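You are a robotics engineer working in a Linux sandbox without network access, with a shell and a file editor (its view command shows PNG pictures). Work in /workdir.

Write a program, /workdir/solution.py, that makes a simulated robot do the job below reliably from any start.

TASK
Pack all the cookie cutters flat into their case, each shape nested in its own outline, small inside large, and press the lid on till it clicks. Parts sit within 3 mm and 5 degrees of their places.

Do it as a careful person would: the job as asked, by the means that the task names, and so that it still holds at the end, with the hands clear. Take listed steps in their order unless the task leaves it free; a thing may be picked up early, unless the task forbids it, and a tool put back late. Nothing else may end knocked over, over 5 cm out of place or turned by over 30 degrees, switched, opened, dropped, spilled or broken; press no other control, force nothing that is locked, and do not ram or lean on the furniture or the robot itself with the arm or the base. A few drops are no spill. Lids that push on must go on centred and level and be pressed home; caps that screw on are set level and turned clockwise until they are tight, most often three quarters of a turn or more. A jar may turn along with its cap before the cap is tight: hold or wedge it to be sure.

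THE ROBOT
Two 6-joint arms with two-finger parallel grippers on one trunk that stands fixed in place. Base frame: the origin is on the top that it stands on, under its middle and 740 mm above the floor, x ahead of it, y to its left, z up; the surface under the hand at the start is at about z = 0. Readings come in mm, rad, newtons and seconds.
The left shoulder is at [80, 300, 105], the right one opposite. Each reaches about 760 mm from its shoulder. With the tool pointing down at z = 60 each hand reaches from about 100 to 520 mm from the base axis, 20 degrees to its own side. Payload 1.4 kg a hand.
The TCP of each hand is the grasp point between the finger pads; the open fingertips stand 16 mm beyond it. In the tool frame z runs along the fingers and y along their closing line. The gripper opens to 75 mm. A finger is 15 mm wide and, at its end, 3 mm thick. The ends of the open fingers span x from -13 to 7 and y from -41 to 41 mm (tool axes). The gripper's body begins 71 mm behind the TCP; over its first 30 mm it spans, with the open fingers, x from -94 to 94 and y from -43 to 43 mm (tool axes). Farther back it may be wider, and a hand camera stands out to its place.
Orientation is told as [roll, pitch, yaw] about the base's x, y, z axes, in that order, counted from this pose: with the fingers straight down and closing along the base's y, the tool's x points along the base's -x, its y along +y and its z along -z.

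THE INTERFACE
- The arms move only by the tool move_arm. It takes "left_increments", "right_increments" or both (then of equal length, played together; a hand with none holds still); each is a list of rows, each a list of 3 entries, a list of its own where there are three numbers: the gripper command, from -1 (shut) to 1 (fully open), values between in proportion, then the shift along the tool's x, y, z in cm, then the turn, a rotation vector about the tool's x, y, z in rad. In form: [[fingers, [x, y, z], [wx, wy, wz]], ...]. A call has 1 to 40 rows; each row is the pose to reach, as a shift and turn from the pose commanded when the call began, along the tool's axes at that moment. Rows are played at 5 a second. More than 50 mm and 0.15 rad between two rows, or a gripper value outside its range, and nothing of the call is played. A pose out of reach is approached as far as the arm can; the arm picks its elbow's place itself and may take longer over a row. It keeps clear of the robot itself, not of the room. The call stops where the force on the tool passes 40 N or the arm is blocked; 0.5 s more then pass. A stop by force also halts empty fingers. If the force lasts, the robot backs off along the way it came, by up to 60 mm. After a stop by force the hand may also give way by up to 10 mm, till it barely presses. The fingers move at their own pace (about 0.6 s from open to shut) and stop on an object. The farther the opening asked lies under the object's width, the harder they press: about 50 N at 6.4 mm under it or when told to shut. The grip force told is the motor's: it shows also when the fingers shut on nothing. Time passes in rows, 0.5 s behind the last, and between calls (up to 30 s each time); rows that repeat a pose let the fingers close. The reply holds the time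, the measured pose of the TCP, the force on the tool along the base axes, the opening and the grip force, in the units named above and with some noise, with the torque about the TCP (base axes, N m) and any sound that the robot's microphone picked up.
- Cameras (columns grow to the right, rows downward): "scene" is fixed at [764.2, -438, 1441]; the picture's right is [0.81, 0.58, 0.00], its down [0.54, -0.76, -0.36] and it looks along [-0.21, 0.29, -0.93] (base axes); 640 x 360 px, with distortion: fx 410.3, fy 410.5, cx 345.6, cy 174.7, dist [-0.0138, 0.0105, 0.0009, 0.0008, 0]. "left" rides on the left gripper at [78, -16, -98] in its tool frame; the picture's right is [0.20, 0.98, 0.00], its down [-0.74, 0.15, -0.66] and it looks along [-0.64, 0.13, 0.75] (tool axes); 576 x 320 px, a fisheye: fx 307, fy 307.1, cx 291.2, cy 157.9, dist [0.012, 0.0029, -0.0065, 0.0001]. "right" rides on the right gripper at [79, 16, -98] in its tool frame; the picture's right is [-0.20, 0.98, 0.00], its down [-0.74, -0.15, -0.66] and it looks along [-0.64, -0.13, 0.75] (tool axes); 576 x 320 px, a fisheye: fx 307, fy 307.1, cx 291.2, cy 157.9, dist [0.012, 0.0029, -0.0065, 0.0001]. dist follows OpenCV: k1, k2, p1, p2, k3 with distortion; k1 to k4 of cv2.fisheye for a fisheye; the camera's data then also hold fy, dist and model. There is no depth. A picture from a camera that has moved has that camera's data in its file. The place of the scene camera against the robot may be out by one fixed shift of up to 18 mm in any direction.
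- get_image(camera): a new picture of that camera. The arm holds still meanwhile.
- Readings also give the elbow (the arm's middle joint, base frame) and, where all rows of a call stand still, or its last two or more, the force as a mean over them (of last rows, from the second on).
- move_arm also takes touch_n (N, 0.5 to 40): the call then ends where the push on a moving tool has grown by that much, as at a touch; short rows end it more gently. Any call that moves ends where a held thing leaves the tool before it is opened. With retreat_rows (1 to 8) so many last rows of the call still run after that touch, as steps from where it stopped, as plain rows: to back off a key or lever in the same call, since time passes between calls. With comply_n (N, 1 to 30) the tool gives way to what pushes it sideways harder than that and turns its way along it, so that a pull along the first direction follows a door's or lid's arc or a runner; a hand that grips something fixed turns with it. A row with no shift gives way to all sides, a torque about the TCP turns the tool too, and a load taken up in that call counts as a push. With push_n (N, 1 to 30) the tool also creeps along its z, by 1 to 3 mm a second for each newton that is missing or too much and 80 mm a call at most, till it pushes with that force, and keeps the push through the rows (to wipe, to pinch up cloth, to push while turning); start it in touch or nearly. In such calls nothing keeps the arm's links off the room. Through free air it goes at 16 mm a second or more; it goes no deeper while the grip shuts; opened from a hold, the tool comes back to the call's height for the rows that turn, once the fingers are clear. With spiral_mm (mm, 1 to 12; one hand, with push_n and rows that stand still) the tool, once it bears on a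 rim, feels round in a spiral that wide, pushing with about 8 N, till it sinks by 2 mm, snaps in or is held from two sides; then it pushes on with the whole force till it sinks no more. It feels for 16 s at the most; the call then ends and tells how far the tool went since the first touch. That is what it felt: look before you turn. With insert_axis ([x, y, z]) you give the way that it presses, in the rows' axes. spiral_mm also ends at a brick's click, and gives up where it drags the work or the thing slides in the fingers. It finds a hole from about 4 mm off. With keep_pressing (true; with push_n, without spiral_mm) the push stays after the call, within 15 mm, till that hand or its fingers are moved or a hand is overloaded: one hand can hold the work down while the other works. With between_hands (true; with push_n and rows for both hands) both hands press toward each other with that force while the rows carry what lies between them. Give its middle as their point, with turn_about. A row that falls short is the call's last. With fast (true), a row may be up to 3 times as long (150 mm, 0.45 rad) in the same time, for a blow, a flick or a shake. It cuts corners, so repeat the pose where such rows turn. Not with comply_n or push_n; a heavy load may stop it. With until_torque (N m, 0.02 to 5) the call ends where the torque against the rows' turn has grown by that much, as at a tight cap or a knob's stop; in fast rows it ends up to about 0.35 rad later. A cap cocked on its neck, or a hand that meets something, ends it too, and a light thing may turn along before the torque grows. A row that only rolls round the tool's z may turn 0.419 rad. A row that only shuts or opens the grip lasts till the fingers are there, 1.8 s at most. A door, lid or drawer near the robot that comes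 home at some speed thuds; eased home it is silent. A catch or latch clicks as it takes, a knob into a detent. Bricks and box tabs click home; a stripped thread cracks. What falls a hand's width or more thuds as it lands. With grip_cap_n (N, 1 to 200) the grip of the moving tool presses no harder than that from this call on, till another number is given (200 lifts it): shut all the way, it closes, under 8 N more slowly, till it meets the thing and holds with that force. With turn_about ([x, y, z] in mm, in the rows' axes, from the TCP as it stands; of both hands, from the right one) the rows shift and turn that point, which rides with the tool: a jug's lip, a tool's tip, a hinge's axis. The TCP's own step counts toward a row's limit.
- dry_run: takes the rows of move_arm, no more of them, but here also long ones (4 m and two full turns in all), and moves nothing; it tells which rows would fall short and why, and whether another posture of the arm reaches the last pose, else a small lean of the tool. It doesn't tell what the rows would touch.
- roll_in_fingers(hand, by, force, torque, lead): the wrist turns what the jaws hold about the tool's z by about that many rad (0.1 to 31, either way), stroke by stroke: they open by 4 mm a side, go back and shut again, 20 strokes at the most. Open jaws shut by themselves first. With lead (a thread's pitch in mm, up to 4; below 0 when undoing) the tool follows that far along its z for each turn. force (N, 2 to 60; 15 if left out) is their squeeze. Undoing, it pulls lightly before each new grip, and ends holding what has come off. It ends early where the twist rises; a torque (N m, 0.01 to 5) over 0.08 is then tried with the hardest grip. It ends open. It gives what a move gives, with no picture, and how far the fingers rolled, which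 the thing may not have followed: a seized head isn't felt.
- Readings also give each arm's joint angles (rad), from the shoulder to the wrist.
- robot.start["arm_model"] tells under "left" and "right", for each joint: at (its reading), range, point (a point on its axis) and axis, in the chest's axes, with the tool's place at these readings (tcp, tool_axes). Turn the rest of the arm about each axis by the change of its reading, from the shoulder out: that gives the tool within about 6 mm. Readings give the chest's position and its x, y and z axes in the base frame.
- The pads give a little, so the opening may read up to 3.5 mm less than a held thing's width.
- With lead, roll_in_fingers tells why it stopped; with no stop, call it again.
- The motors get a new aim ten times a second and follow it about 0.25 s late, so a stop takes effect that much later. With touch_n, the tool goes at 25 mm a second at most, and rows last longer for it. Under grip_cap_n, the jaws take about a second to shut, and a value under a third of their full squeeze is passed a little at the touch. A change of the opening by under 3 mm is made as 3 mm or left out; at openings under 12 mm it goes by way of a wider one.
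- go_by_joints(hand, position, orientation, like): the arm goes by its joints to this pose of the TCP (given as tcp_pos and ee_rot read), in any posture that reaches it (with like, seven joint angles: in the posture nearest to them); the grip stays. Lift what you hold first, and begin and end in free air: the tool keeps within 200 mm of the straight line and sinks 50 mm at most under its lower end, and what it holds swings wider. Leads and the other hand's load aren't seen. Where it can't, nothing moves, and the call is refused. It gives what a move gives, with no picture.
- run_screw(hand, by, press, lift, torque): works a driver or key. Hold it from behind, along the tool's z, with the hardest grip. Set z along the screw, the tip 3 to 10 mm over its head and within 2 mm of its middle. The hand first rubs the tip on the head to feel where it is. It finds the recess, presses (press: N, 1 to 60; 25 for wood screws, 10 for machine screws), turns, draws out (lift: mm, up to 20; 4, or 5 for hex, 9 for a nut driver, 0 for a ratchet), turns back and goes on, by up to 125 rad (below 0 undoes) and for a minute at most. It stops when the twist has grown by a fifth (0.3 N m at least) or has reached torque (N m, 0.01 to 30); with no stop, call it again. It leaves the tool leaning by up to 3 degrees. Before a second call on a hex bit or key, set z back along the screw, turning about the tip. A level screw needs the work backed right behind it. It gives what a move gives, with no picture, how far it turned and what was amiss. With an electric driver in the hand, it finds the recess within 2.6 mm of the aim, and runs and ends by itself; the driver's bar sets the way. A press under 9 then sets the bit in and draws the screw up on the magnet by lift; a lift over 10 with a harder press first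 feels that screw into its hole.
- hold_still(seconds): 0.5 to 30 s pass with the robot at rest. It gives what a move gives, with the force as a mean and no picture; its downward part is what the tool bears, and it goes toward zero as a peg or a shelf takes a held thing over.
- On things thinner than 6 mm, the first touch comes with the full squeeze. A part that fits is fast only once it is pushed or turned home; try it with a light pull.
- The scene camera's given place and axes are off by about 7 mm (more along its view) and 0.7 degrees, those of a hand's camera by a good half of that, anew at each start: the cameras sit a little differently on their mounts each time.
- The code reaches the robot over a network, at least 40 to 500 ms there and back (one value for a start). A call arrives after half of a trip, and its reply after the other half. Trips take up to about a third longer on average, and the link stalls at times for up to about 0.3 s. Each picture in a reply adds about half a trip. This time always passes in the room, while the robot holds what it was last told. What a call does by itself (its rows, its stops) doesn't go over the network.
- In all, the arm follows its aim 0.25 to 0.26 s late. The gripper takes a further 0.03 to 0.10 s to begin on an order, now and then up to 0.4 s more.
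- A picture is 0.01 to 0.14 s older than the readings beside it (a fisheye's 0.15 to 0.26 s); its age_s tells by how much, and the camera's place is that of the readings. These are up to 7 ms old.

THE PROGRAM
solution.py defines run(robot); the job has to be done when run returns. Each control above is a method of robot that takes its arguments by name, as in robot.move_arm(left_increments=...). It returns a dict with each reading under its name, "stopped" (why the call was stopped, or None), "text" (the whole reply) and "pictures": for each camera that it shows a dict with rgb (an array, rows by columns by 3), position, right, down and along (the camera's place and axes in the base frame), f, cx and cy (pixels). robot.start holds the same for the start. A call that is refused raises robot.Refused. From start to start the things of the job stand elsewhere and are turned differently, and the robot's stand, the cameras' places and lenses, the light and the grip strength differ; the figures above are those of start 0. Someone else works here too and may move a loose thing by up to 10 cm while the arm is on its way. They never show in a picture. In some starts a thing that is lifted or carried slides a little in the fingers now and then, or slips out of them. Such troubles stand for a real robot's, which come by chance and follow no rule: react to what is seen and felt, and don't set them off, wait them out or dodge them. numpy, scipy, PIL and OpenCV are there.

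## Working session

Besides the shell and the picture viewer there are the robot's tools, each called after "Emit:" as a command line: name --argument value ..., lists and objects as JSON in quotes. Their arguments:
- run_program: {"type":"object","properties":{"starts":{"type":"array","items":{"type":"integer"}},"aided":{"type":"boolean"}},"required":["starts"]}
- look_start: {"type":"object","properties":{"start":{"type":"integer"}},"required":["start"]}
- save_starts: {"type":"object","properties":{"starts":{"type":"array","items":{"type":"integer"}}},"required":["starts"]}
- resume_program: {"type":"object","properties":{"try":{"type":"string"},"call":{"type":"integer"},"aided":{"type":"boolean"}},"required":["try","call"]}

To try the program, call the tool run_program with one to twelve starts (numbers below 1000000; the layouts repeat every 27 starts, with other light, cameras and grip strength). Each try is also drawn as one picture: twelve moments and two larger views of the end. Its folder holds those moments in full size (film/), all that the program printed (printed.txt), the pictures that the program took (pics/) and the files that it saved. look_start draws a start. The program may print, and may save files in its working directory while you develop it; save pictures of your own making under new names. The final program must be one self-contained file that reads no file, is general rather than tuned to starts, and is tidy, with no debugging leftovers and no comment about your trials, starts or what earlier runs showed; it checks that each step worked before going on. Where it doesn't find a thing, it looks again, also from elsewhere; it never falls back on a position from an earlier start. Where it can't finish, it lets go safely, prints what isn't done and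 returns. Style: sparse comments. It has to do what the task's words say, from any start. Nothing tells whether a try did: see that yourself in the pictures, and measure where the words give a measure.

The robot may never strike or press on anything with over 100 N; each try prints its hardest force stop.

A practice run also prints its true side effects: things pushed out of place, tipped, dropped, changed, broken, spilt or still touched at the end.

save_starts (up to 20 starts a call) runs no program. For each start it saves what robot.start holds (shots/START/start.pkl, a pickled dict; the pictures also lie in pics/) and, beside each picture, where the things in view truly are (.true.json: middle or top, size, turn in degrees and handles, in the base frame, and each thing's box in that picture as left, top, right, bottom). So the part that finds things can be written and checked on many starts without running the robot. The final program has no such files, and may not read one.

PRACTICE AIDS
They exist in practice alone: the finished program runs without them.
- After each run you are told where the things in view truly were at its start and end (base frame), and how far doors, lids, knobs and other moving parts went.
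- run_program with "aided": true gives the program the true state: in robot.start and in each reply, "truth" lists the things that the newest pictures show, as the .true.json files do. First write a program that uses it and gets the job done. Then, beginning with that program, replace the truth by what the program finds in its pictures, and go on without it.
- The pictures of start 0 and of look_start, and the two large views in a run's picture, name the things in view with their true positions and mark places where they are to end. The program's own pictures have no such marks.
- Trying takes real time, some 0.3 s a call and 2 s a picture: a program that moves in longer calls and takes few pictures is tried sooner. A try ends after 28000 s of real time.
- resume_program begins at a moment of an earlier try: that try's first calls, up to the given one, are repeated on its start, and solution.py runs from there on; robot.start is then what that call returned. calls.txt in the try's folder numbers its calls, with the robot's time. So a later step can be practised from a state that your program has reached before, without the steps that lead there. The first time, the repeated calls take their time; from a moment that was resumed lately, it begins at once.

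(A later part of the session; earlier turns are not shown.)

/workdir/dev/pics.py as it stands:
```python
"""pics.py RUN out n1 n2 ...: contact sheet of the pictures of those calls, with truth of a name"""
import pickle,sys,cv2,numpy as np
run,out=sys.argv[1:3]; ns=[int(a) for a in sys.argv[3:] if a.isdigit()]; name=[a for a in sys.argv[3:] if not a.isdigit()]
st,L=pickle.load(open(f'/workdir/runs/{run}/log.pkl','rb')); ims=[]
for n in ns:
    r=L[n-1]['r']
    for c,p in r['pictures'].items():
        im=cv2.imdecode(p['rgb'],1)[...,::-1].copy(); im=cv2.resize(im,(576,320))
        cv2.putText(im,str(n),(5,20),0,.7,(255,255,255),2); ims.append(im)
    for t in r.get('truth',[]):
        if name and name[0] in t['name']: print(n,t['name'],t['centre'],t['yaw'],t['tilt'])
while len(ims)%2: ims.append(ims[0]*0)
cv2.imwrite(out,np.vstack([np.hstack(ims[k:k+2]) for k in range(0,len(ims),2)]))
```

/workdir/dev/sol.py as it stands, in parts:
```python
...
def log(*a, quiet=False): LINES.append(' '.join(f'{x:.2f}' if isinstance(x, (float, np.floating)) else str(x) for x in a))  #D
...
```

Emit:
run_program --starts '[87,132,129,96,83,138,89,91,92,98,130,107]' --aided true

```text
start 87: the program ran to its end; ended at 1361 s after 1120 calls; force stops 0; side effects: none; picture: runs/046_start87/film.png
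truly, at the start (base frame, mm): large star cutter middle [73.0, -132.0, 11.0], turned 39.0 degrees; medium star cutter middle [333.0, -105.0, 11.0], turned -92.0 degrees; small star cutter middle [485.0, 115.0, 11.0], turned -56.0 degrees; large heart cutter middle [614.0, -233.0, 11.0], turned -57.0 degrees; medium heart cutter middle [257.0, 14.0, 11.0], turned 72.0 degrees; small heart cutter middle [517.0, -244.0, 11.0], turned 140.0 degrees; large round cutter middle [803.0, -160.0, 11.0], turned 114.0 degrees; medium round cutter middle [422.0, -275.0, 11.0], turned 130.0 degrees; small round cutter middle [741.0, -325.0, 11.0], turned 137.0 degrees; tiny round cutter middle [257.0, -59.0, 11.0], turned -163.0 degrees; large square cutter middle [489.0, 215.0, 11.0], turned 108.0 degrees; medium square cutter middle [334.0, -383.0, 11.0], turned -94.0 degrees; small square cutter middle [255.0, 188.0, 11.0], turned 112.0 degrees; cutter case lid middle [793.0, 60.0, 21.0], turned 30.0 degrees; cookie cutter case middle [500.0, -80.0, 18.0], turned 0.0 degrees
truly, at the end (base frame, mm): cutter case lid middle [500.0, -80.0, 48.0], turned 0.0 degrees
Trying again: the tiny round cutter does not show in the fingers.
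Trying again: there is no clear way to the small square cutter.
Trying again: the case is not where it was.
Trying again: the arm was stopped.
Trying again: the arm was stopped.
Trying again: the lid did not click.
The cutters are packed and the lid has clicked shut.
calls 1120 real 2249

start 132: the program ran to its end; ended at 777 s after 703 calls; force stops 0; side effects: none; picture: runs/046_start132/film.png
truly, at the start (base frame, mm): large star cutter middle [621.0, -307.0, 11.0], turned -180.0 degrees; medium star cutter middle [135.0, -499.0, 11.0], turned 20.0 degrees; small star cutter middle [235.0, -124.0, 11.0], turned 144.0 degrees; large heart cutter middle [426.0, -193.0, 11.0], turned -104.0 degrees; medium heart cutter middle [525.0, -469.0, 11.0], turned 101.0 degrees; small heart cutter middle [344.0, 29.0, 11.0], turned -8.0 degrees; large round cutter middle [152.0, -48.0, 11.0], turned -153.0 degrees; medium round cutter middle [449.0, -357.0, 11.0], turned -75.0 degrees; small round cutter middle [33.0, -461.0, 11.0], turned -99.0 degrees; tiny round cutter middle [443.0, -564.0, 11.0], turned -22.0 degrees; large square cutter middle [332.0, -78.0, 11.0], turned -125.0 degrees; medium square cutter middle [419.0, -650.0, 11.0], turned 94.0 degrees; small square cutter middle [428.0, -482.0, 11.0], turned -41.0 degrees; cutter case lid middle [-115.0, -159.0, 21.0], turned 165.0 degrees; cookie cutter case middle [269.0, -297.0, 18.0], turned 135.0 degrees
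truly, at the end (base frame, mm): small heart cutter middle [205.0, -297.0, 19.0], turned 135.0 degrees; cutter case lid middle [269.0, -297.0, 48.0], turned -45.0 degrees
Trying again: the fingers did not get down beside the large star cutter.
The cutters are packed and the lid has clicked shut.
calls 703 real 1424

start 129: the program ran to its end; ended at 902 s after 759 calls; force stops 0; side effects: none; picture: runs/046_start129/film.png
truly, at the start (base frame, mm): large star cutter middle [298.0, 212.0, 11.0], turned -75.0 degrees; medium star cutter middle [420.0, 6.0, 11.0], turned -90.0 degrees; small star cutter middle [473.0, -436.0, 11.0], turned 91.0 degrees; large heart cutter middle [423.0, -524.0, 11.0], turned -107.0 degrees; medium heart cutter middle [318.0, 23.0, 11.0], turned -150.0 degrees; small heart cutter middle [778.0, -365.0, 11.0], turned 75.0 degrees; large round cutter middle [708.0, -479.0, 11.0], turned -151.0 degrees; medium round cutter middle [272.0, -316.0, 11.0], turned 56.0 degrees; small round cutter middle [792.0, -263.0, 11.0], turned -28.0 degrees; tiny round cutter middle [60.0, -114.0, 11.0], turned 62.0 degrees; large square cutter middle [625.0, -396.0, 11.0], turned -24.0 degrees; medium square cutter middle [209.0, 106.0, 11.0], turned 25.0 degrees; small square cutter middle [281.0, -89.0, 11.0], turned -92.0 degrees; cutter case lid middle [700.0, -99.0, 21.0], turned -119.0 degrees; cookie cutter case middle [438.0, -198.0, 18.0], turned -45.0 degrees
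truly, at the end (base frame, mm): large star cutter middle [438.0, -138.0, 19.0], turned 172.0 degrees; medium star cutter middle [441.0, -136.0, 19.0], turned -117.0 degrees; medium heart cutter middle [502.0, -198.0, 19.0], turned -45.0 degrees; small heart cutter middle [504.0, -197.0, 19.0], turned -45.0 degrees; small round cutter middle [376.0, -198.0, 19.0], turned -74.0 degrees; cutter case lid middle [438.0, -198.0, 48.0], turned -135.0 degrees; cookie cutter case middle [438.0, -198.0, 18.0], turned -45.0 degrees
The cutters are packed and the lid has clicked shut.
calls 759 real 1503

start 96: the program ran to its end; ended at 1201 s after 1003 calls; force stops 0; side effects: none; picture: runs/046_start96/film.png
truly, at the start (base frame, mm): large star cutter middle [547.0, -532.0, 11.0], turned 31.0 degrees; medium star cutter middle [315.0, -512.0, 11.0], turned 141.0 degrees; small star cutter middle [333.0, -126.0, 11.0], turned -75.0 degrees; large heart cutter middle [109.0, -92.0, 11.0], turned -140.0 degrees; medium heart cutter middle [647.0, -440.0, 11.0], turned -88.0 degrees; small heart cutter middle [130.0, -206.0, 11.0], turned 59.0 degrees; large round cutter middle [101.0, 117.0, 11.0], turned -3.0 degrees; medium round cutter middle [395.0, -390.0, 11.0], turned -76.0 degrees; small round cutter middle [206.0, -487.0, 11.0], turned -4.0 degrees; tiny round cutter middle [534.0, -390.0, 11.0], turned -166.0 degrees; large square cutter middle [224.0, -76.0, 11.0], turned -24.0 degrees; medium square cutter middle [395.0, -181.0, 11.0], turned -111.0 degrees; small square cutter middle [382.0, -550.0, 11.0], turned -7.0 degrees; cutter case lid middle [-120.0, -189.0, 21.0], turned -111.0 degrees; cookie cutter case middle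 [269.0, -297.0, 18.0], turned 135.0 degrees
truly, at the end (base frame, mm): cutter case lid middle [269.0, -297.0, 48.0], turned 135.0 degrees
Trying again: the large star cutter does not go in.
The cutters are packed and the lid has clicked shut.
calls 1003 real 2098

start 83: the program ran to its end; ended at 1035 s after 721 calls; force stops 0; side effects: none; picture: runs/046_start83/film.png
truly, at the start (base frame, mm): large star cutter middle [250.0, 119.0, 11.0], turned -176.0 degrees; medium star cutter middle [527.0, 11.0, 11.0], turned -171.0 degrees; small star cutter middle [562.0, -84.0, 11.0], turned -107.0 degrees; large heart cutter middle [358.0, -500.0, 11.0], turned -63.0 degrees; medium heart cutter middle [327.0, 0.0, 11.0], turned -99.0 degrees; small heart cutter middle [349.0, -369.0, 11.0], turned 28.0 degrees; large round cutter middle [699.0, -522.0, 11.0], turned 41.0 degrees; medium round cutter middle [218.0, -321.0, 11.0], turned 50.0 degrees; small round cutter middle [497.0, -611.0, 11.0], turned -85.0 degrees; tiny round cutter middle [243.0, -214.0, 11.0], turned 21.0 degrees; large square cutter middle [526.0, -408.0, 11.0], turned 173.0 degrees; medium square cutter middle [208.0, -66.0, 11.0], turned -147.0 degrees; small square cutter middle [434.0, 27.0, 11.0], turned -71.0 degrees; cutter case lid middle [742.0, -263.0, 21.0], turned 69.0 degrees; cookie cutter case middle [438.0, -198.0, 18.0], turned -45.0 degrees
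truly, at the end (base frame, mm): large star cutter middle [435.0, -136.0, 19.0], turned 99.0 degrees; medium star cutter middle [440.0, -133.0, 19.0], turned -45.0 degrees; small star cutter middle [440.0, -132.0, 19.0], turned -45.0 degrees; medium heart cutter middle [504.0, -198.0, 19.0], turned -45.0 degrees; small square cutter middle [439.0, -262.0, 19.0], turned -46.0 degrees; cutter case lid middle [438.0, -198.0, 48.0], turned 45.0 degrees; cookie cutter case middle [438.0, -198.0, 18.0], turned -45.0 degrees
Trying again: the tiny round cutter does not show in the fingers.
The cutters are packed and the lid has clicked shut.
calls 721 real 1660

start 138: the program ran to its end; ended at 896 s after 727 calls; force stops 0; side effects: none; picture: runs/046_start138/film.png
truly, at the start (base frame, mm): large star cutter middle [362.0, 130.0, 11.0], turned 155.0 degrees; medium star cutter middle [127.0, -39.0, 11.0], turned -95.0 degrees; small star cutter middle [327.0, -364.0, 11.0], turned 94.0 degrees; large heart cutter middle [425.0, -616.0, 11.0], turned -151.0 degrees; medium heart cutter middle [245.0, -151.0, 11.0], turned -132.0 degrees; small heart cutter middle [498.0, -462.0, 11.0], turned -113.0 degrees; large round cutter middle [788.0, -521.0, 11.0], turned 0.0 degrees; medium round cutter middle [206.0, -248.0, 11.0], turned -38.0 degrees; small round cutter middle [753.0, -373.0, 11.0], turned -32.0 degrees; tiny round cutter middle [228.0, -63.0, 11.0], turned -61.0 degrees; large square cutter middle [278.0, -294.0, 11.0], turned 119.0 degrees; medium square cutter middle [425.0, 10.0, 11.0], turned -146.0 degrees; small square cutter middle [485.0, -52.0, 11.0], turned -9.0 degrees; cutter case lid middle [807.0, -121.0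, 21.0], turned 89.0 degrees; cookie cutter case middle [438.0, -198.0, 18.0], turned -45.0 degrees
truly, at the end (base frame, mm): large star cutter middle [435.0, -135.0, 19.0], turned 99.0 degrees; small round cutter middle [375.0, -198.0, 19.0], turned -65.0 degrees; medium square cutter middle [439.0, -261.0, 19.0], turned -135.0 degrees; small square cutter middle [439.0, -262.0, 19.0], turned -135.0 degrees; cutter case lid middle [438.0, -198.0, 48.0], turned 45.0 degrees; cookie cutter case middle [438.0, -198.0, 18.0], turned -45.0 degrees
The cutters are packed and the lid has clicked shut.
calls 727 real 1567

start 89: the program ran to its end; ended at 904 s after 706 calls; force stops 0; side effects: none; picture: runs/046_start89/film.png
truly, at the start (base frame, mm): large star cutter middle [347.0, -1.0, 11.0], turned 52.0 degrees; medium star cutter middle [262.0, -32.0, 11.0], turned 135.0 degrees; small star cutter middle [286.0, 76.0, 11.0], turned -178.0 degrees; large heart cutter middle [297.0, -387.0, 11.0], turned 46.0 degrees; medium heart cutter middle [174.0, 128.0, 11.0], turned 104.0 degrees; small heart cutter middle [453.0, -341.0, 11.0], turned -124.0 degrees; large round cutter middle [628.0, -424.0, 11.0], turned 51.0 degrees; medium round cutter middle [182.0, -357.0, 11.0], turned 153.0 degrees; small round cutter middle [755.0, -249.0, 11.0], turned 61.0 degrees; tiny round cutter middle [175.0, -92.0, 11.0], turned 44.0 degrees; large square cutter middle [551.0, -383.0, 11.0], turned -62.0 degrees; medium square cutter middle [150.0, -161.0, 11.0], turned 102.0 degrees; small square cutter middle [228.0, 38.0, 11.0], turned -168.0 degrees; cutter case lid middle [681.0, -60.0, 21.0], turned -38.0 degrees; cookie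 cutter case middle [368.0, -198.0, 18.0], turned -45.0 degrees
truly, at the end (base frame, mm): large star cutter middle [370.0, -133.0, 19.0], turned -45.0 degrees; small star cutter middle [367.0, -134.0, 19.0], turned 99.0 degrees; small round cutter middle [305.0, -198.0, 19.0], turned 22.0 degrees; cutter case lid middle [368.0, -198.0, 48.0], turned -135.0 degrees
Trying again: the fingers missed the lid.
The cutters are packed and the lid has clicked shut.
calls 706 real 1600

start 91: the program ran to its end; ended at 925 s after 848 calls; force stops 0; side effects: none; picture: runs/046_start91/film.png
truly, at the start (base frame, mm): large star cutter middle [237.0, 108.0, 11.0], turned -69.0 degrees; medium star cutter middle [253.0, -218.0, 11.0], turned -123.0 degrees; small star cutter middle [430.0, 23.0, 11.0], turned -77.0 degrees; large heart cutter middle [543.0, -349.0, 11.0], turned -152.0 degrees; medium heart cutter middle [513.0, -69.0, 11.0], turned 150.0 degrees; small heart cutter middle [566.0, 0.0, 11.0], turned 61.0 degrees; large round cutter middle [734.0, -546.0, 11.0], turned 82.0 degrees; medium round cutter middle [299.0, -389.0, 11.0], turned 68.0 degrees; small round cutter middle [435.0, -495.0, 11.0], turned 180.0 degrees; tiny round cutter middle [302.0, -92.0, 11.0], turned 95.0 degrees; large square cutter middle [363.0, -335.0, 11.0], turned 63.0 degrees; medium square cutter middle [143.0, -267.0, 11.0], turned 49.0 degrees; small square cutter middle [373.0, -12.0, 11.0], turned -151.0 degrees; cutter case lid middle [791.0, -276.0, 21.0], turned 71.0 degrees; cookie cutter case middle [438.0, -198.0, 18.0], turned -45.0 degrees
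truly, at the end (base frame, mm): large star cutter middle [440.0, -136.0, 19.0], turned -118.0 degrees; small star cutter middle [440.0, -135.0, 19.0], turned -117.0 degrees; medium heart cutter middle [504.0, -197.0, 19.0], turned -44.0 degrees; small heart cutter middle [505.0, -197.0, 19.0], turned -44.0 degrees; small square cutter middle [440.0, -262.0, 19.0], turned -135.0 degrees; cutter case lid middle [438.0, -198.0, 48.0], turned 45.0 degrees; cookie cutter case middle [438.0, -198.0, 18.0], turned -45.0 degrees
The cutters are packed and the lid has clicked shut.
calls 848 real 1764

start 92: the program ran to its end; ended at 958 s after 872 calls; force stops 0; side effects: none; picture: runs/046_start92/film.png
truly, at the start (base frame, mm): large star cutter middle [286.0, -135.0, 11.0], turned 78.0 degrees; medium star cutter middle [464.0, -5.0, 11.0], turned 52.0 degrees; small star cutter middle [333.0, -317.0, 11.0], turned -15.0 degrees; large heart cutter middle [438.0, -568.0, 11.0], turned 149.0 degrees; medium heart cutter middle [305.0, -10.0, 11.0], turned 41.0 degrees; small heart cutter middle [535.0, -356.0, 11.0], turned -33.0 degrees; large round cutter middle [375.0, -432.0, 11.0], turned -51.0 degrees; medium round cutter middle [183.0, 113.0, 11.0], turned -87.0 degrees; small round cutter middle [602.0, -572.0, 11.0], turned 81.0 degrees; tiny round cutter middle [142.0, -172.0, 11.0], turned 82.0 degrees; large square cutter middle [762.0, -436.0, 11.0], turned 13.0 degrees; medium square cutter middle [171.0, -239.0, 11.0], turned -49.0 degrees; small square cutter middle [198.0, -73.0, 11.0], turned -29.0 degrees; cutter case lid middle [781.0, -172.0, 21.0], turned -168.0 degrees; cookie cutter case middle [438.0,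 -198.0, 18.0], turned -45.0 degrees
truly, at the end (base frame, mm): medium star cutter middle [437.0, -132.0, 19.0], turned 27.0 degrees; medium heart cutter middle [503.0, -198.0, 19.0], turned -45.0 degrees; large square cutter middle [437.0, -262.0, 19.0], turned -45.0 degrees; cutter case lid middle [438.0, -198.0, 48.0], turned 135.0 degrees; cookie cutter case middle [438.0, -198.0, 18.0], turned -45.0 degrees
Trying again: the small heart cutter is not on its seat.
Trying again: the large square cutter is not on its seat.
The cutters are packed and the lid has clicked shut.
calls 872 real 1799

start 98: the program ran to its end; ended at 1116 s after 797 calls; force stops 0; side effects: none; picture: runs/046_start98/film.png
truly, at the start (base frame, mm): large star cutter middle [414.0, 100.0, 11.0], turned 69.0 degrees; medium star cutter middle [283.0, -34.0, 11.0], turned -116.0 degrees; small star cutter middle [462.0, 26.0, 11.0], turned 117.0 degrees; large heart cutter middle [331.0, -354.0, 11.0], turned -33.0 degrees; medium heart cutter middle [363.0, 4.0, 11.0], turned -97.0 degrees; small heart cutter middle [642.0, -58.0, 11.0], turned -97.0 degrees; large round cutter middle [536.0, -340.0, 11.0], turned -67.0 degrees; medium round cutter middle [267.0, 84.0, 11.0], turned -62.0 degrees; small round cutter middle [801.0, -358.0, 11.0], turned 130.0 degrees; tiny round cutter middle [138.0, -160.0, 11.0], turned -28.0 degrees; large square cutter middle [388.0, -461.0, 11.0], turned -158.0 degrees; medium square cutter middle [95.0, -34.0, 11.0], turned -3.0 degrees; small square cutter middle [270.0, -171.0, 11.0], turned 171.0 degrees; cutter case lid middle [702.0, -578.0, 21.0], turned 35.0 degrees; cookie cutter case middle [438.0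, -198.0, 18.0], turned -45.0 degrees
truly, at the end (base frame, mm): large star cutter middle [437.0, -132.0, 19.0], turned 27.0 degrees; small star cutter middle [438.0, -133.0, 19.0], turned 26.0 degrees; medium heart cutter middle [503.0, -198.0, 19.0], turned -45.0 degrees; small heart cutter middle [504.0, -197.0, 19.0], turned -44.0 degrees; medium round cutter middle [375.0, -198.0, 19.0], turned -98.0 degrees; small round cutter middle [375.0, -198.0, 19.0], turned 87.0 degrees; cutter case lid middle [438.0, -198.0, 48.0], turned 45.0 degrees; cookie cutter case middle [438.0, -198.0, 18.0], turned -45.0 degrees
Trying again: the arm was stopped.
Trying again: the large heart cutter has slipped out.
The large heart cutter has slipped out of the fingers.
Trying again: there is no clear way to the large heart cutter.
Trying again: there is no clear way to the large heart cutter.
Trying again: there is no clear way to the large heart cutter.
Trying again: the large heart cutter is not where it was.
Trying again: the large heart cutter is not where it was.
The cutters are packed and the lid has clicked shut.
calls 797 real 1805

start 130: the program ran to its end; ended at 1207 s after 898 calls; force stops 0; side effects: none; picture: runs/046_start130/film.png
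truly, at the start (base frame, mm): large star cutter middle [447.0, 402.0, 11.0], turned -68.0 degrees; medium star cutter middle [810.0, 399.0, 11.0], turned -127.0 degrees; small star cutter middle [329.0, 562.0, 11.0], turned 144.0 degrees; large heart cutter middle [259.0, 48.0, 11.0], turned -115.0 degrees; medium heart cutter middle [294.0, 465.0, 11.0], turned -93.0 degrees; small heart cutter middle [140.0, 77.0, 11.0], turned 127.0 degrees; large round cutter middle [113.0, -78.0, 11.0], turned 87.0 degrees; medium round cutter middle [468.0, 70.0, 11.0], turned 104.0 degrees; small round cutter middle [227.0, 273.0, 11.0], turned 154.0 degrees; tiny round cutter middle [626.0, 355.0, 11.0], turned -177.0 degrees; large square cutter middle [188.0, 170.0, 11.0], turned -68.0 degrees; medium square cutter middle [605.0, 223.0, 11.0], turned 62.0 degrees; small square cutter middle [273.0, 367.0, 11.0], turned 180.0 degrees; cutter case lid middle [388.0, -206.0, 21.0], turned 71.0 degrees; cookie cutter case middle [368.0, 198.0, 18.0], turned -135.0 degrees
truly, at the end (base frame, mm): cutter case lid middle [368.0, 198.0, 48.0], turned 45.0 degrees; cookie cutter case middle [368.0, 198.0, 18.0], turned -135.0 degrees
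Trying again: the tiny round cutter does not show in the fingers.
Trying again: the tiny round cutter does not show in the fingers.
Trying again: the tiny round cutter does not show in the fingers.
Trying again: the fingers did not get down beside the medium square cutter.
Trying again: the medium star cutter does not show in the fingers.
The medium star cutter has slipped out of the fingers.
The cutters are packed and the lid has clicked shut.
calls 898 real 2002

start 107: the program ran to its end; ended at 1014 s after 868 calls; force stops 0; side effects: none; picture: runs/046_start107/film.png
truly, at the start (base frame, mm): large star cutter middle [348.0, 142.0, 11.0], turned 92.0 degrees; medium star cutter middle [158.0, 75.0, 11.0], turned 21.0 degrees; small star cutter middle [270.0, 58.0, 11.0], turned -72.0 degrees; large heart cutter middle [250.0, -274.0, 11.0], turned -102.0 degrees; medium heart cutter middle [426.0, 33.0, 11.0], turned -79.0 degrees; small heart cutter middle [444.0, -326.0, 11.0], turned -53.0 degrees; large round cutter middle [556.0, -519.0, 11.0], turned 99.0 degrees; medium round cutter middle [192.0, -182.0, 11.0], turned 169.0 degrees; small round cutter middle [546.0, -220.0, 11.0], turned -104.0 degrees; tiny round cutter middle [304.0, 250.0, 11.0], turned -39.0 degrees; large square cutter middle [472.0, -454.0, 11.0], turned -85.0 degrees; medium square cutter middle [181.0, -72.0, 11.0], turned -140.0 degrees; small square cutter middle [143.0, 189.0, 11.0], turned 92.0 degrees; cutter case lid middle [809.0, -181.0, 21.0], turned 135.0 degrees; cookie cutter case middle [368.0, -127.0, 18.0], turned -45.0 degrees
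truly, at the end (base frame, mm): large star cutter middle [367.0, -62.0, 19.0], turned 27.0 degrees; small star cutter middle [370.0, -64.0, 19.0], turned -118.0 degrees; medium heart cutter middle [432.0, -126.0, 19.0], turned -45.0 degrees; small round cutter middle [305.0, -127.0, 19.0], turned -132.0 degrees; tiny round cutter middle [304.0, -127.0, 19.0], turned 4.0 degrees; cutter case lid middle [368.0, -127.0, 48.0], turned 135.0 degrees; cookie cutter case middle [368.0, -127.0, 18.0], turned -45.0 degrees
Trying again: the tiny round cutter does not show in the fingers.
Trying again: the arm was stopped.
Trying again: the large square cutter is not on its seat.
Trying again: the large square cutter is not where it was.
The cutters are packed and the lid has clicked shut.
calls 868 real 1748
```

```bash
cd /workdir; python3 dev/score.py $(cd runs; ls -d 046_*); grep -c "" runs/046_*/log.txt >/dev/null; for r in runs/046_*; do echo $r $(grep -c "^passed 22" $r/log.txt) $(grep -c "^passed" $r/log.txt) $(grep "^END" $r/log.txt); done
```

```text
046_start107 lahe 0.6; mehe 0.6; smhe 0.5; laro 1.4; mero 0.4; smro 0.6; tiro 0.4; lasq 0.4; mesq 0.4; smsq 1.2; last 1.4; mest 1.3; smst 0.4
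046_start129 lahe 0.4; mehe 0.4; smhe 1.5; laro 0.4; mero 0.6; smro 1.6; tiro 1.6; lasq 0.6; mesq 1.2; smsq 1.1; last 0.8; mest 1.0; smst 1.7
046_start130 lahe 1.1; mehe 0.4; smhe 1.2; laro 1.1; mero 1.1; smro 0.4; tiro 1.1; lasq 1.1; mesq 0.4; smsq 1.2; last 0.3; mest 0.9; smst 1.2
046_start132 lahe 0.4; mehe 1.0; smhe 1.0; laro 0.6; mero 0.6; smro 0.4; tiro 1.4; lasq 0.4 -2d; mesq 1.1; smsq 1.7; last 0.9; mest 1.8; smst 0.7
046_start138 lahe 1.0; mehe 1.1; smhe 2.5; laro 0.6; mero 0.6; smro 0.6; tiro 1.2; lasq 1.2; mesq 1.2; smsq 1.1; last 0.2; mest 1.4; smst 2.0
046_start83 lahe 0.4; mehe 2.0; smhe 2.5; laro 0.4; mero 0.6; smro 1.6; tiro 1.2; lasq 0.4; mesq 1.1; smsq 1.1; last 1.2; mest 0.5; smst 1.3
046_start87 lahe 1.0; mehe 0.6; smhe 1.6; laro 0.0; mero 1.4; smro 1.4; tiro 1.4; lasq 1.0; mesq 1.0; smsq 0.0; last 0.5; mest 0.4; smst 1.3
046_start89 lahe 1.1; mehe 0.4; smhe 1.5; laro 1.7; mero 0.4; smro 0.6; tiro 1.6; lasq 1.1; mesq 1.1; smsq 1.1; last 0.8; mest 0.2; smst 1.0
046_start91 lahe 0.4; mehe 2.0; smhe 2.5; laro 0.4; mero 0.6; smro 1.6; tiro 1.6; lasq 0.6; mesq 1.2; smsq 2.0; last 0.7; mest 0.8; smst 0.4
046_start92 lahe 1.1; mehe 1.0; smhe 2.5; laro 0.4; mero 0.6; smro 0.6; tiro 2.6; lasq 1.1; mesq 1.1; smsq 2.0; last 0.4; mest 0.2; smst 1.2
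046_start96 lahe 1.0; mehe 1.0; smhe 0.5; laro 0.4; mero 0.4; smro 0.6; tiro 0.6; lasq 1.1; mesq 1.1; smsq 1.1; last 1.3; mest 0.5; smst 0.3
046_start98 lahe 1.3 -179d z19.0 t180; mehe 1.0; smhe 1.5; laro 0.4; mero 0.6; smro 0.6; tiro 1.9; lasq 0.4; mesq 2.0; smsq 1.1; last 0.5; mest 0.5; smst 0.9
runs/046_start107 10 24 END [ 0. 0.9 23.6 0. 0. 0. ]
runs/046_start129 9 22 END [ 1. -0.8 24.2 -0. -0. 0. ]
runs/046_start130 10 26 END [-0.3 -0.1 22.2 -0. -0. 0. ]
runs/046_start132 9 22 END [-2.2 0.4 23.3 0. 0. 0. ]
runs/046_start138 10 23 END [-2.3 0.6 23.6 0. 0. -0. ]
runs/046_start83 9 22 END [ 0.5 0.1 23.1 0. 0. -0. ]
runs/046_start87 10 25 END [ 1.4 -1.3 23.2 0. 0. -0. ]
runs/046_start89 9 22 END [-0.1 0.2 23.1 0. 0. 0. ]
runs/046_start91 9 24 END [-0. -0. 23.1 0. 0. 0. ]
runs/046_start92 11 26 END [-1.7 -1. 24.2 0. 0. 0. ]
runs/046_start96 19 38 END [ 0.4 -1.3 22.6 0. -0. 0. ]
runs/046_start98 9 22 END [-0.3 0.3 23.1 0. 0. 0. ]
```

```bash
cd /workdir && for s in 98 87 107; do echo == $s; grep -n -B6 -A1 "^STOP" runs/046_start$s/log.txt | grep -v "tip" | sed 's/right joints allow.*stops so far//' | cut -c1-260; done
```

```text
== 98
775-again 0.92 122 [-0.4  0.1 -0.1 -3.7  0.8  0.1]
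776-at grasp [ 0.4 -1.3 -0.1  3.9 -2.9 -7.3]
777-at grasp [ 0.4 -1.3 -0.1  3.9 -2.9 -7.3]
778-take large heart cutter 51.48 51.00 [-0.2 -1.4 -1.5]
779:STOP : [63.2, -301.1, 368.0] right joints allow a turn about the tool's z of: [2.618, -1.571] chest position: [0.1, 0.0, 105.0] chest axes: [[1.0, 0.0, 0.0], [0.0, 1.0, 0.0], [0.0, 0.0, 1.0]] stopped in row 6 (right hand): the held thing left the tool; the
780-follow [ 0.  -2.8  4.8 -2.8 -0.   0.2] [ 0 -1 -1  1  0  0]
== 87
1166-  inner [0.8 1.3 0.2 0.3 1.7 0.2]
1167-#714 scene
1168-survey 0 0 0 [9.3 5.4]
1169-dry right hand would fall short: row 25, 26, 27, 28 (row 25: the arm would meet the robot's body; short by 4.0 mm and 0.035 rad; no clear posture reaches the last pose from here)
1170-dry right hand would fall short: row 33, 34, 35 (row 33: the arm would meet the robot's body; short by 7.0 mm and 0.07 rad; no clear posture reaches the last pose from here)
1171-dry right hand would fall short: row 14, 15, 16, 20, 21 (row 14: the arm would meet the robot's body; short by 19.0 mm and 0.209 rad; no clear posture reaches the last pose from here)
1172:STOP : [74.1, -371.3, 352.9] right hand out of reach, approached as far as the arm can: row 16 (row 16: the arm would meet the robot's body; short by 4.0 mm and 0.052 rad) right joints allow a turn about the tool's z of: [3.84, 0.0] chest position: [0.0, 
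1173-follow [-14.6   6.8  -5.1 -18.4  -2.7  52. ] [ 1 -1  1  1  1 -1]
--
1215-spot 0 [  45.6 -237.2] 0.00 None 0 0
1216-PHANTOM large red cutter [  45.6 -237.2]
1217-#750 scene
1218-survey 0 0 [9.3 5.4]
1219:STOP : [61.2, -315.0, 366.9] right hand out of reach, approached as far as the arm can: row 3 (row 3: the arm would meet the robot's body; short by 4.0 mm and 0.017 rad) right joints allow a turn about the tool's z of: [3.84, -0.349] chest position: [0.0,
1220-follow [ 672.5 -971.4 1086.6  740.1  -36.2  -24.7] [-1  1 -1 -1  1  1]
--
1691-press 5 [ -5.8  -1.5  -8.4 -10.3  11.1   3.2] [-5.9, -3.6, 1.9] 
1692-press 5 [-6.  -1.2 -8.6 -9.  12.2  1.5] [-5.9, -1.8, 2.8] 
1693-press 14 [ -6.6  -1.5 -10.3 -11.1  15.8   2.1] [1.7, 1.2, 13.7] 
1694-press 20 [ -7.5  -2.3 -11.5 -14.3  19.3   1.2] [-5.2, -2.3, 16.1] 
1695-press 26 [ -8.9  -3.1 -14.  -18.6  27.1   1.1] [-3.3, -2.7, 23.2] 
1696-press 32 [-11.   -4.1 -20.1 -25.4  40.5   1.7] [-2.2, 0.0, 28.3] 
1697:STOP : [239.1, -207.0, 297.0] : 1 stopped in row 4 (right hand): the arm was blocked; the commanded pose is now the measured one
1698-press 38 [-5.9 -1.5 -8.4 -9.7 10.4  0.3] [1.1, 0.6, 4.1] 
1699:STOP : [239.1, -207.0, 297.0] : 2 stopped in row 17 (right hand): the arm was blocked; the commanded pose is now the measured one
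1700-press 46 [-5.9 -1.5 -8.6 -8.9  8.8  0.2] [-0.2, 0.3, 4.2] 
1701:STOP : [239.1, -207.0, 297.0] : 3 stopped in row 16 (right hand): the arm was blocked; the commanded pose is now the measured one
1702-press 56 [ -5.7  -1.7  -8.6 -10.2   8.7  -0.3] [0.8, 1.9, 4.1] 
== 107
409-#251 right
412-again 0.34 40 [ -4.2  -2.    0.3 -49.9  -8.6  26.2]
413-again 0.92 124 [-5.  11.   0.5  2.3  6.1 46. ]
414-follow [-3.5  0.4 -2.1  4.   1.4  0.3] [ 1  1 -1  1  0 -1]
415:STOP : [69.0, -127.0, 320.0] right hand out of reach, approached as far as the arm can: row 5 (row 5: the arm would meet the robot's body; short by 10.0 mm and 0.0 rad) right joints allow a turn about the tool's z of: [0.698, 0.0] chest position: [0.1, 0.1
416-follow [ -2.  -12.2 -20.7  27.3   1.5   1.9] [ 1  1  1 -1  0  0]
--
1376-glide [ 1.1 -0.5  1.1] 1.00
1377-follow [ 2.8 -8.1  7.1 -5.8  1.1  3.7] [-1  1 -1  1  0  1]
1378-glide [ 0.3 -0.  -1.9] 0.91
1379-follow [ 2.5 -5.5  4.8 -6.8 -1.5 -2.2] [-1  1 -1  1 -1 -1]
1380-glide [ 0.2 -0.3  0.1] 0.82
1381-take lid 15 17.20 [ 5.6 -4.1 -2.2]
1382:STOP : [244.9, -320.1, 309.9] right joints allow a turn about the tool's z of: [3.491, -0.524] chest position: [0.1, 0.1, 104.9] chest axes: [[1.0, 0.0, 0.0], [0.0, 1.0, 0.0], [0.0, 0.0, 1.0]] stopped in row 24 (right hand): the held thing left the tool; 
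1383-follow [  70.6  246.1 -508.1  267.9  -37.9   -6.7] [-1 -1  1 -1  1  1]
```

```bash
cd /workdir && for s in 87 83 130 107; do echo == $s; grep -n -B6 "TROUBLE the tiny round cutter does not show" runs/046_start$s/log.txt | grep -v "tip\|nudge\|follow" | cut -c1-200; done; grep -c "tiny round cutter does not show in the f" runs/04[0-2]*/log.txt | grep -v ":0"
```

```text
== 87
48-at grasp [  0.3  -0.3  -0.1  -6.6   4.8 -22.7]
49-take tiny round cutter 38.72 38.00 [-0.3 -0.7 -2. ]
51-#42 right
52-steady 0.20 0.51
53-held 0.51 50 [-0.3  0.3  2.2  6.5  3.3 -5.5]
54:TROUBLE the tiny round cutter does not show in the fingers
== 83
55-#46 right
56-case 0.81 354 [ -0.5  -1.    1.1   6.6 -10.8   7.9]
57-steady 0.11 0.42
58-held 0.42 41 [ -1.2   0.1  -1.8  14.6  22.3 -35. ]
59-LOW trouble [ 0.5  1.3 35.5 -0.   0.  -0. ]
60:TROUBLE the tiny round cutter does not show in the fingers
== 130
77-at grasp [-0.5 -0.1 -0.1  0.3  1.8 50.9]
78-take tiny round cutter 38.72 38.00 [-1.4 -0.1 -0.5]
80-#62 left
81-steady 0.17 0.52
82-held 0.52 51 [  0.4  -0.1   1.2  -1.4   1.8 -31.6]
83:TROUBLE the tiny round cutter does not show in the fingers
--
90-#69 left
91-case 0.84 347 [ 0.2 -3.2  2.6  1.4  3.8  2.3]
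92-steady 0.20 0.47
93-held 0.47 46 [  1.    0.1  -2.7 -63.7 102.1 124. ]
94-LOW trouble [-0.4  2.  35.  -0.  -0.   0. ]
95:TROUBLE the tiny round cutter does not show in the fingers
--
106-#81 left
107-case 0.85 365 [-0.6 -1.1  0.5 -0.7  0.1  0.3]
108-steady 0.19 0.39
109-held 0.39 39 [  17.1   -0.8    2.3  -22.8 -300.6  -65.5]
110-LOW trouble [ 1.9  1.3 38.   0.  -0.  -0. ]
111:TROUBLE the tiny round cutter does not show in the fingers
== 107
121-at grasp [ -1.   -0.1  -0.3  -7.4   5.4 -38.2]
122-take tiny round cutter 38.72 38.00 [-0.4 -0.1  0.5]
124-#83 right
125-steady 0.43 0.47
126-held 0.47 46 [ 0.1  0.4  0.3 14.  -1.3 79.3]
127:TROUBLE the tiny round cutter does not show in the fingers
runs/041_start36/log.txt:1
runs/042_start134/log.txt:1
```

```bash
cd /workdir && cat > dev/t110.py <<'E'
import re,glob,sys,numpy as np
for pre in sys.argv[1:]:
    D={}
    for f in sorted(glob.glob(f'/workdir/runs/{pre}_*/log.txt')):
        name=''; d={}
        for l in open(f):
            if l.startswith('take'): name=' '.join(l.split()[1:3])
            if l.startswith('held') and 'lid' not in name: d.setdefault(name,[]).append(float(l.split()[1]))
        for k,v in d.items(): D.setdefault(k,[]).append(np.median(v))
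    print(pre,'; '.join(f'{k} {np.median(v):.2f}/{min(v):.2f}' for k,v in sorted(D.items())))
    print('  tiny',np.round(D['tiny round'],2))
E
python3 dev/t110.py 041 042 046; python3 dev/pics.py 046_start87 /tmp/a.png 42 46;python3 dev/pics.py 046_start130 /tmp/b.png 62 69; python3 dev/pics.py 046_start83 /tmp/c.png 46 50;  python3 -c "
import cv2,numpy as np
cv2.imwrite('/tmp/a.png',np.vstack([cv2.imread(f'/tmp/{k}.png') for k in 'abc']))"
```

```text
041 large heart 0.91/0.85; large round 0.89/0.85; large square 0.88/0.85; large star 0.84/0.80; medium heart 0.94/0.91; medium round 0.92/0.89; medium square 0.91/0.87; medium star 0.90/0.84; small heart 0.88/0.80; small round 0.86/0.80; small square 0.93/0.79; small star 0.88/0.80; tiny round 0.79/0.57
  tiny [0.57 0.86 0.76 0.61 0.77 0.8  0.91 0.87 0.84 0.78 0.9  0.77]
042 large heart 0.90/0.83; large round 0.88/0.84; large square 0.88/0.85; large star 0.86/0.80; medium heart 0.94/0.83; medium round 0.92/0.85; medium square 0.90/0.82; medium star 0.89/0.86; small heart 0.89/0.77; small round 0.87/0.80; small square 0.91/0.80; small star 0.87/0.80; tiny round 0.73/0.64
  tiny [0.69 0.84 0.83 0.66 0.71 0.8  0.74 0.79 0.72 0.64 0.73 0.85]
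046 large heart 0.92/0.79; large round 0.88/0.82; large square 0.86/0.82; large star 0.86/0.80; medium heart 0.92/0.82; medium round 0.91/0.85; medium square 0.90/0.82; medium star 0.87/0.80; small heart 0.89/0.75; small round 0.90/0.76; small square 0.92/0.83; small star 0.88/0.82; tiny round 0.69/0.52
  tiny [0.8  0.7  0.52 0.89 0.6  0.69 0.52 0.79 0.79 0.64 0.84 0.68]
```

View /tmp/a.png

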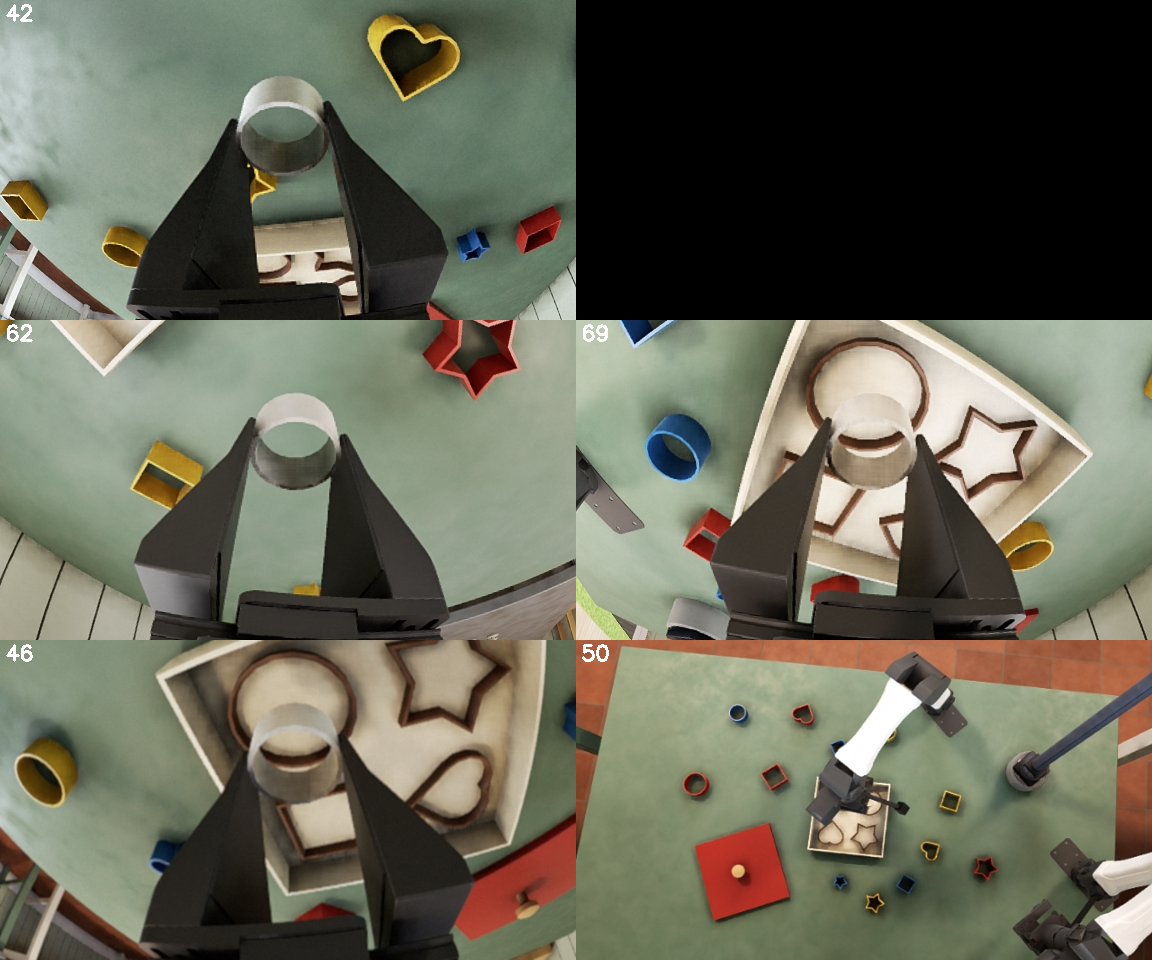

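```bash
cd /workdir && wc -l src/*.py && cat dev/build.sh
```

```text
   124 src/10_head.py
     3 src/15_log.py
   139 src/20_parts.py
   223 src/30_view.py
    67 src/40_kin.py
   331 src/50_arm.py
   106 src/60_table.py
   468 src/62_plan.py
   519 src/70_hand.py
   290 src/75_pack.py
   158 src/80_lid.py
    12 src/90_run.py
  2440 total
#!/bin/bash
cd /workdir; cat src/[0-9]*.py > dev/sol.py; cp dev/sol.py solution.py
[ -n "$1" ] && cat "$@" >> solution.py
python3 -m py_compile solution.py
```

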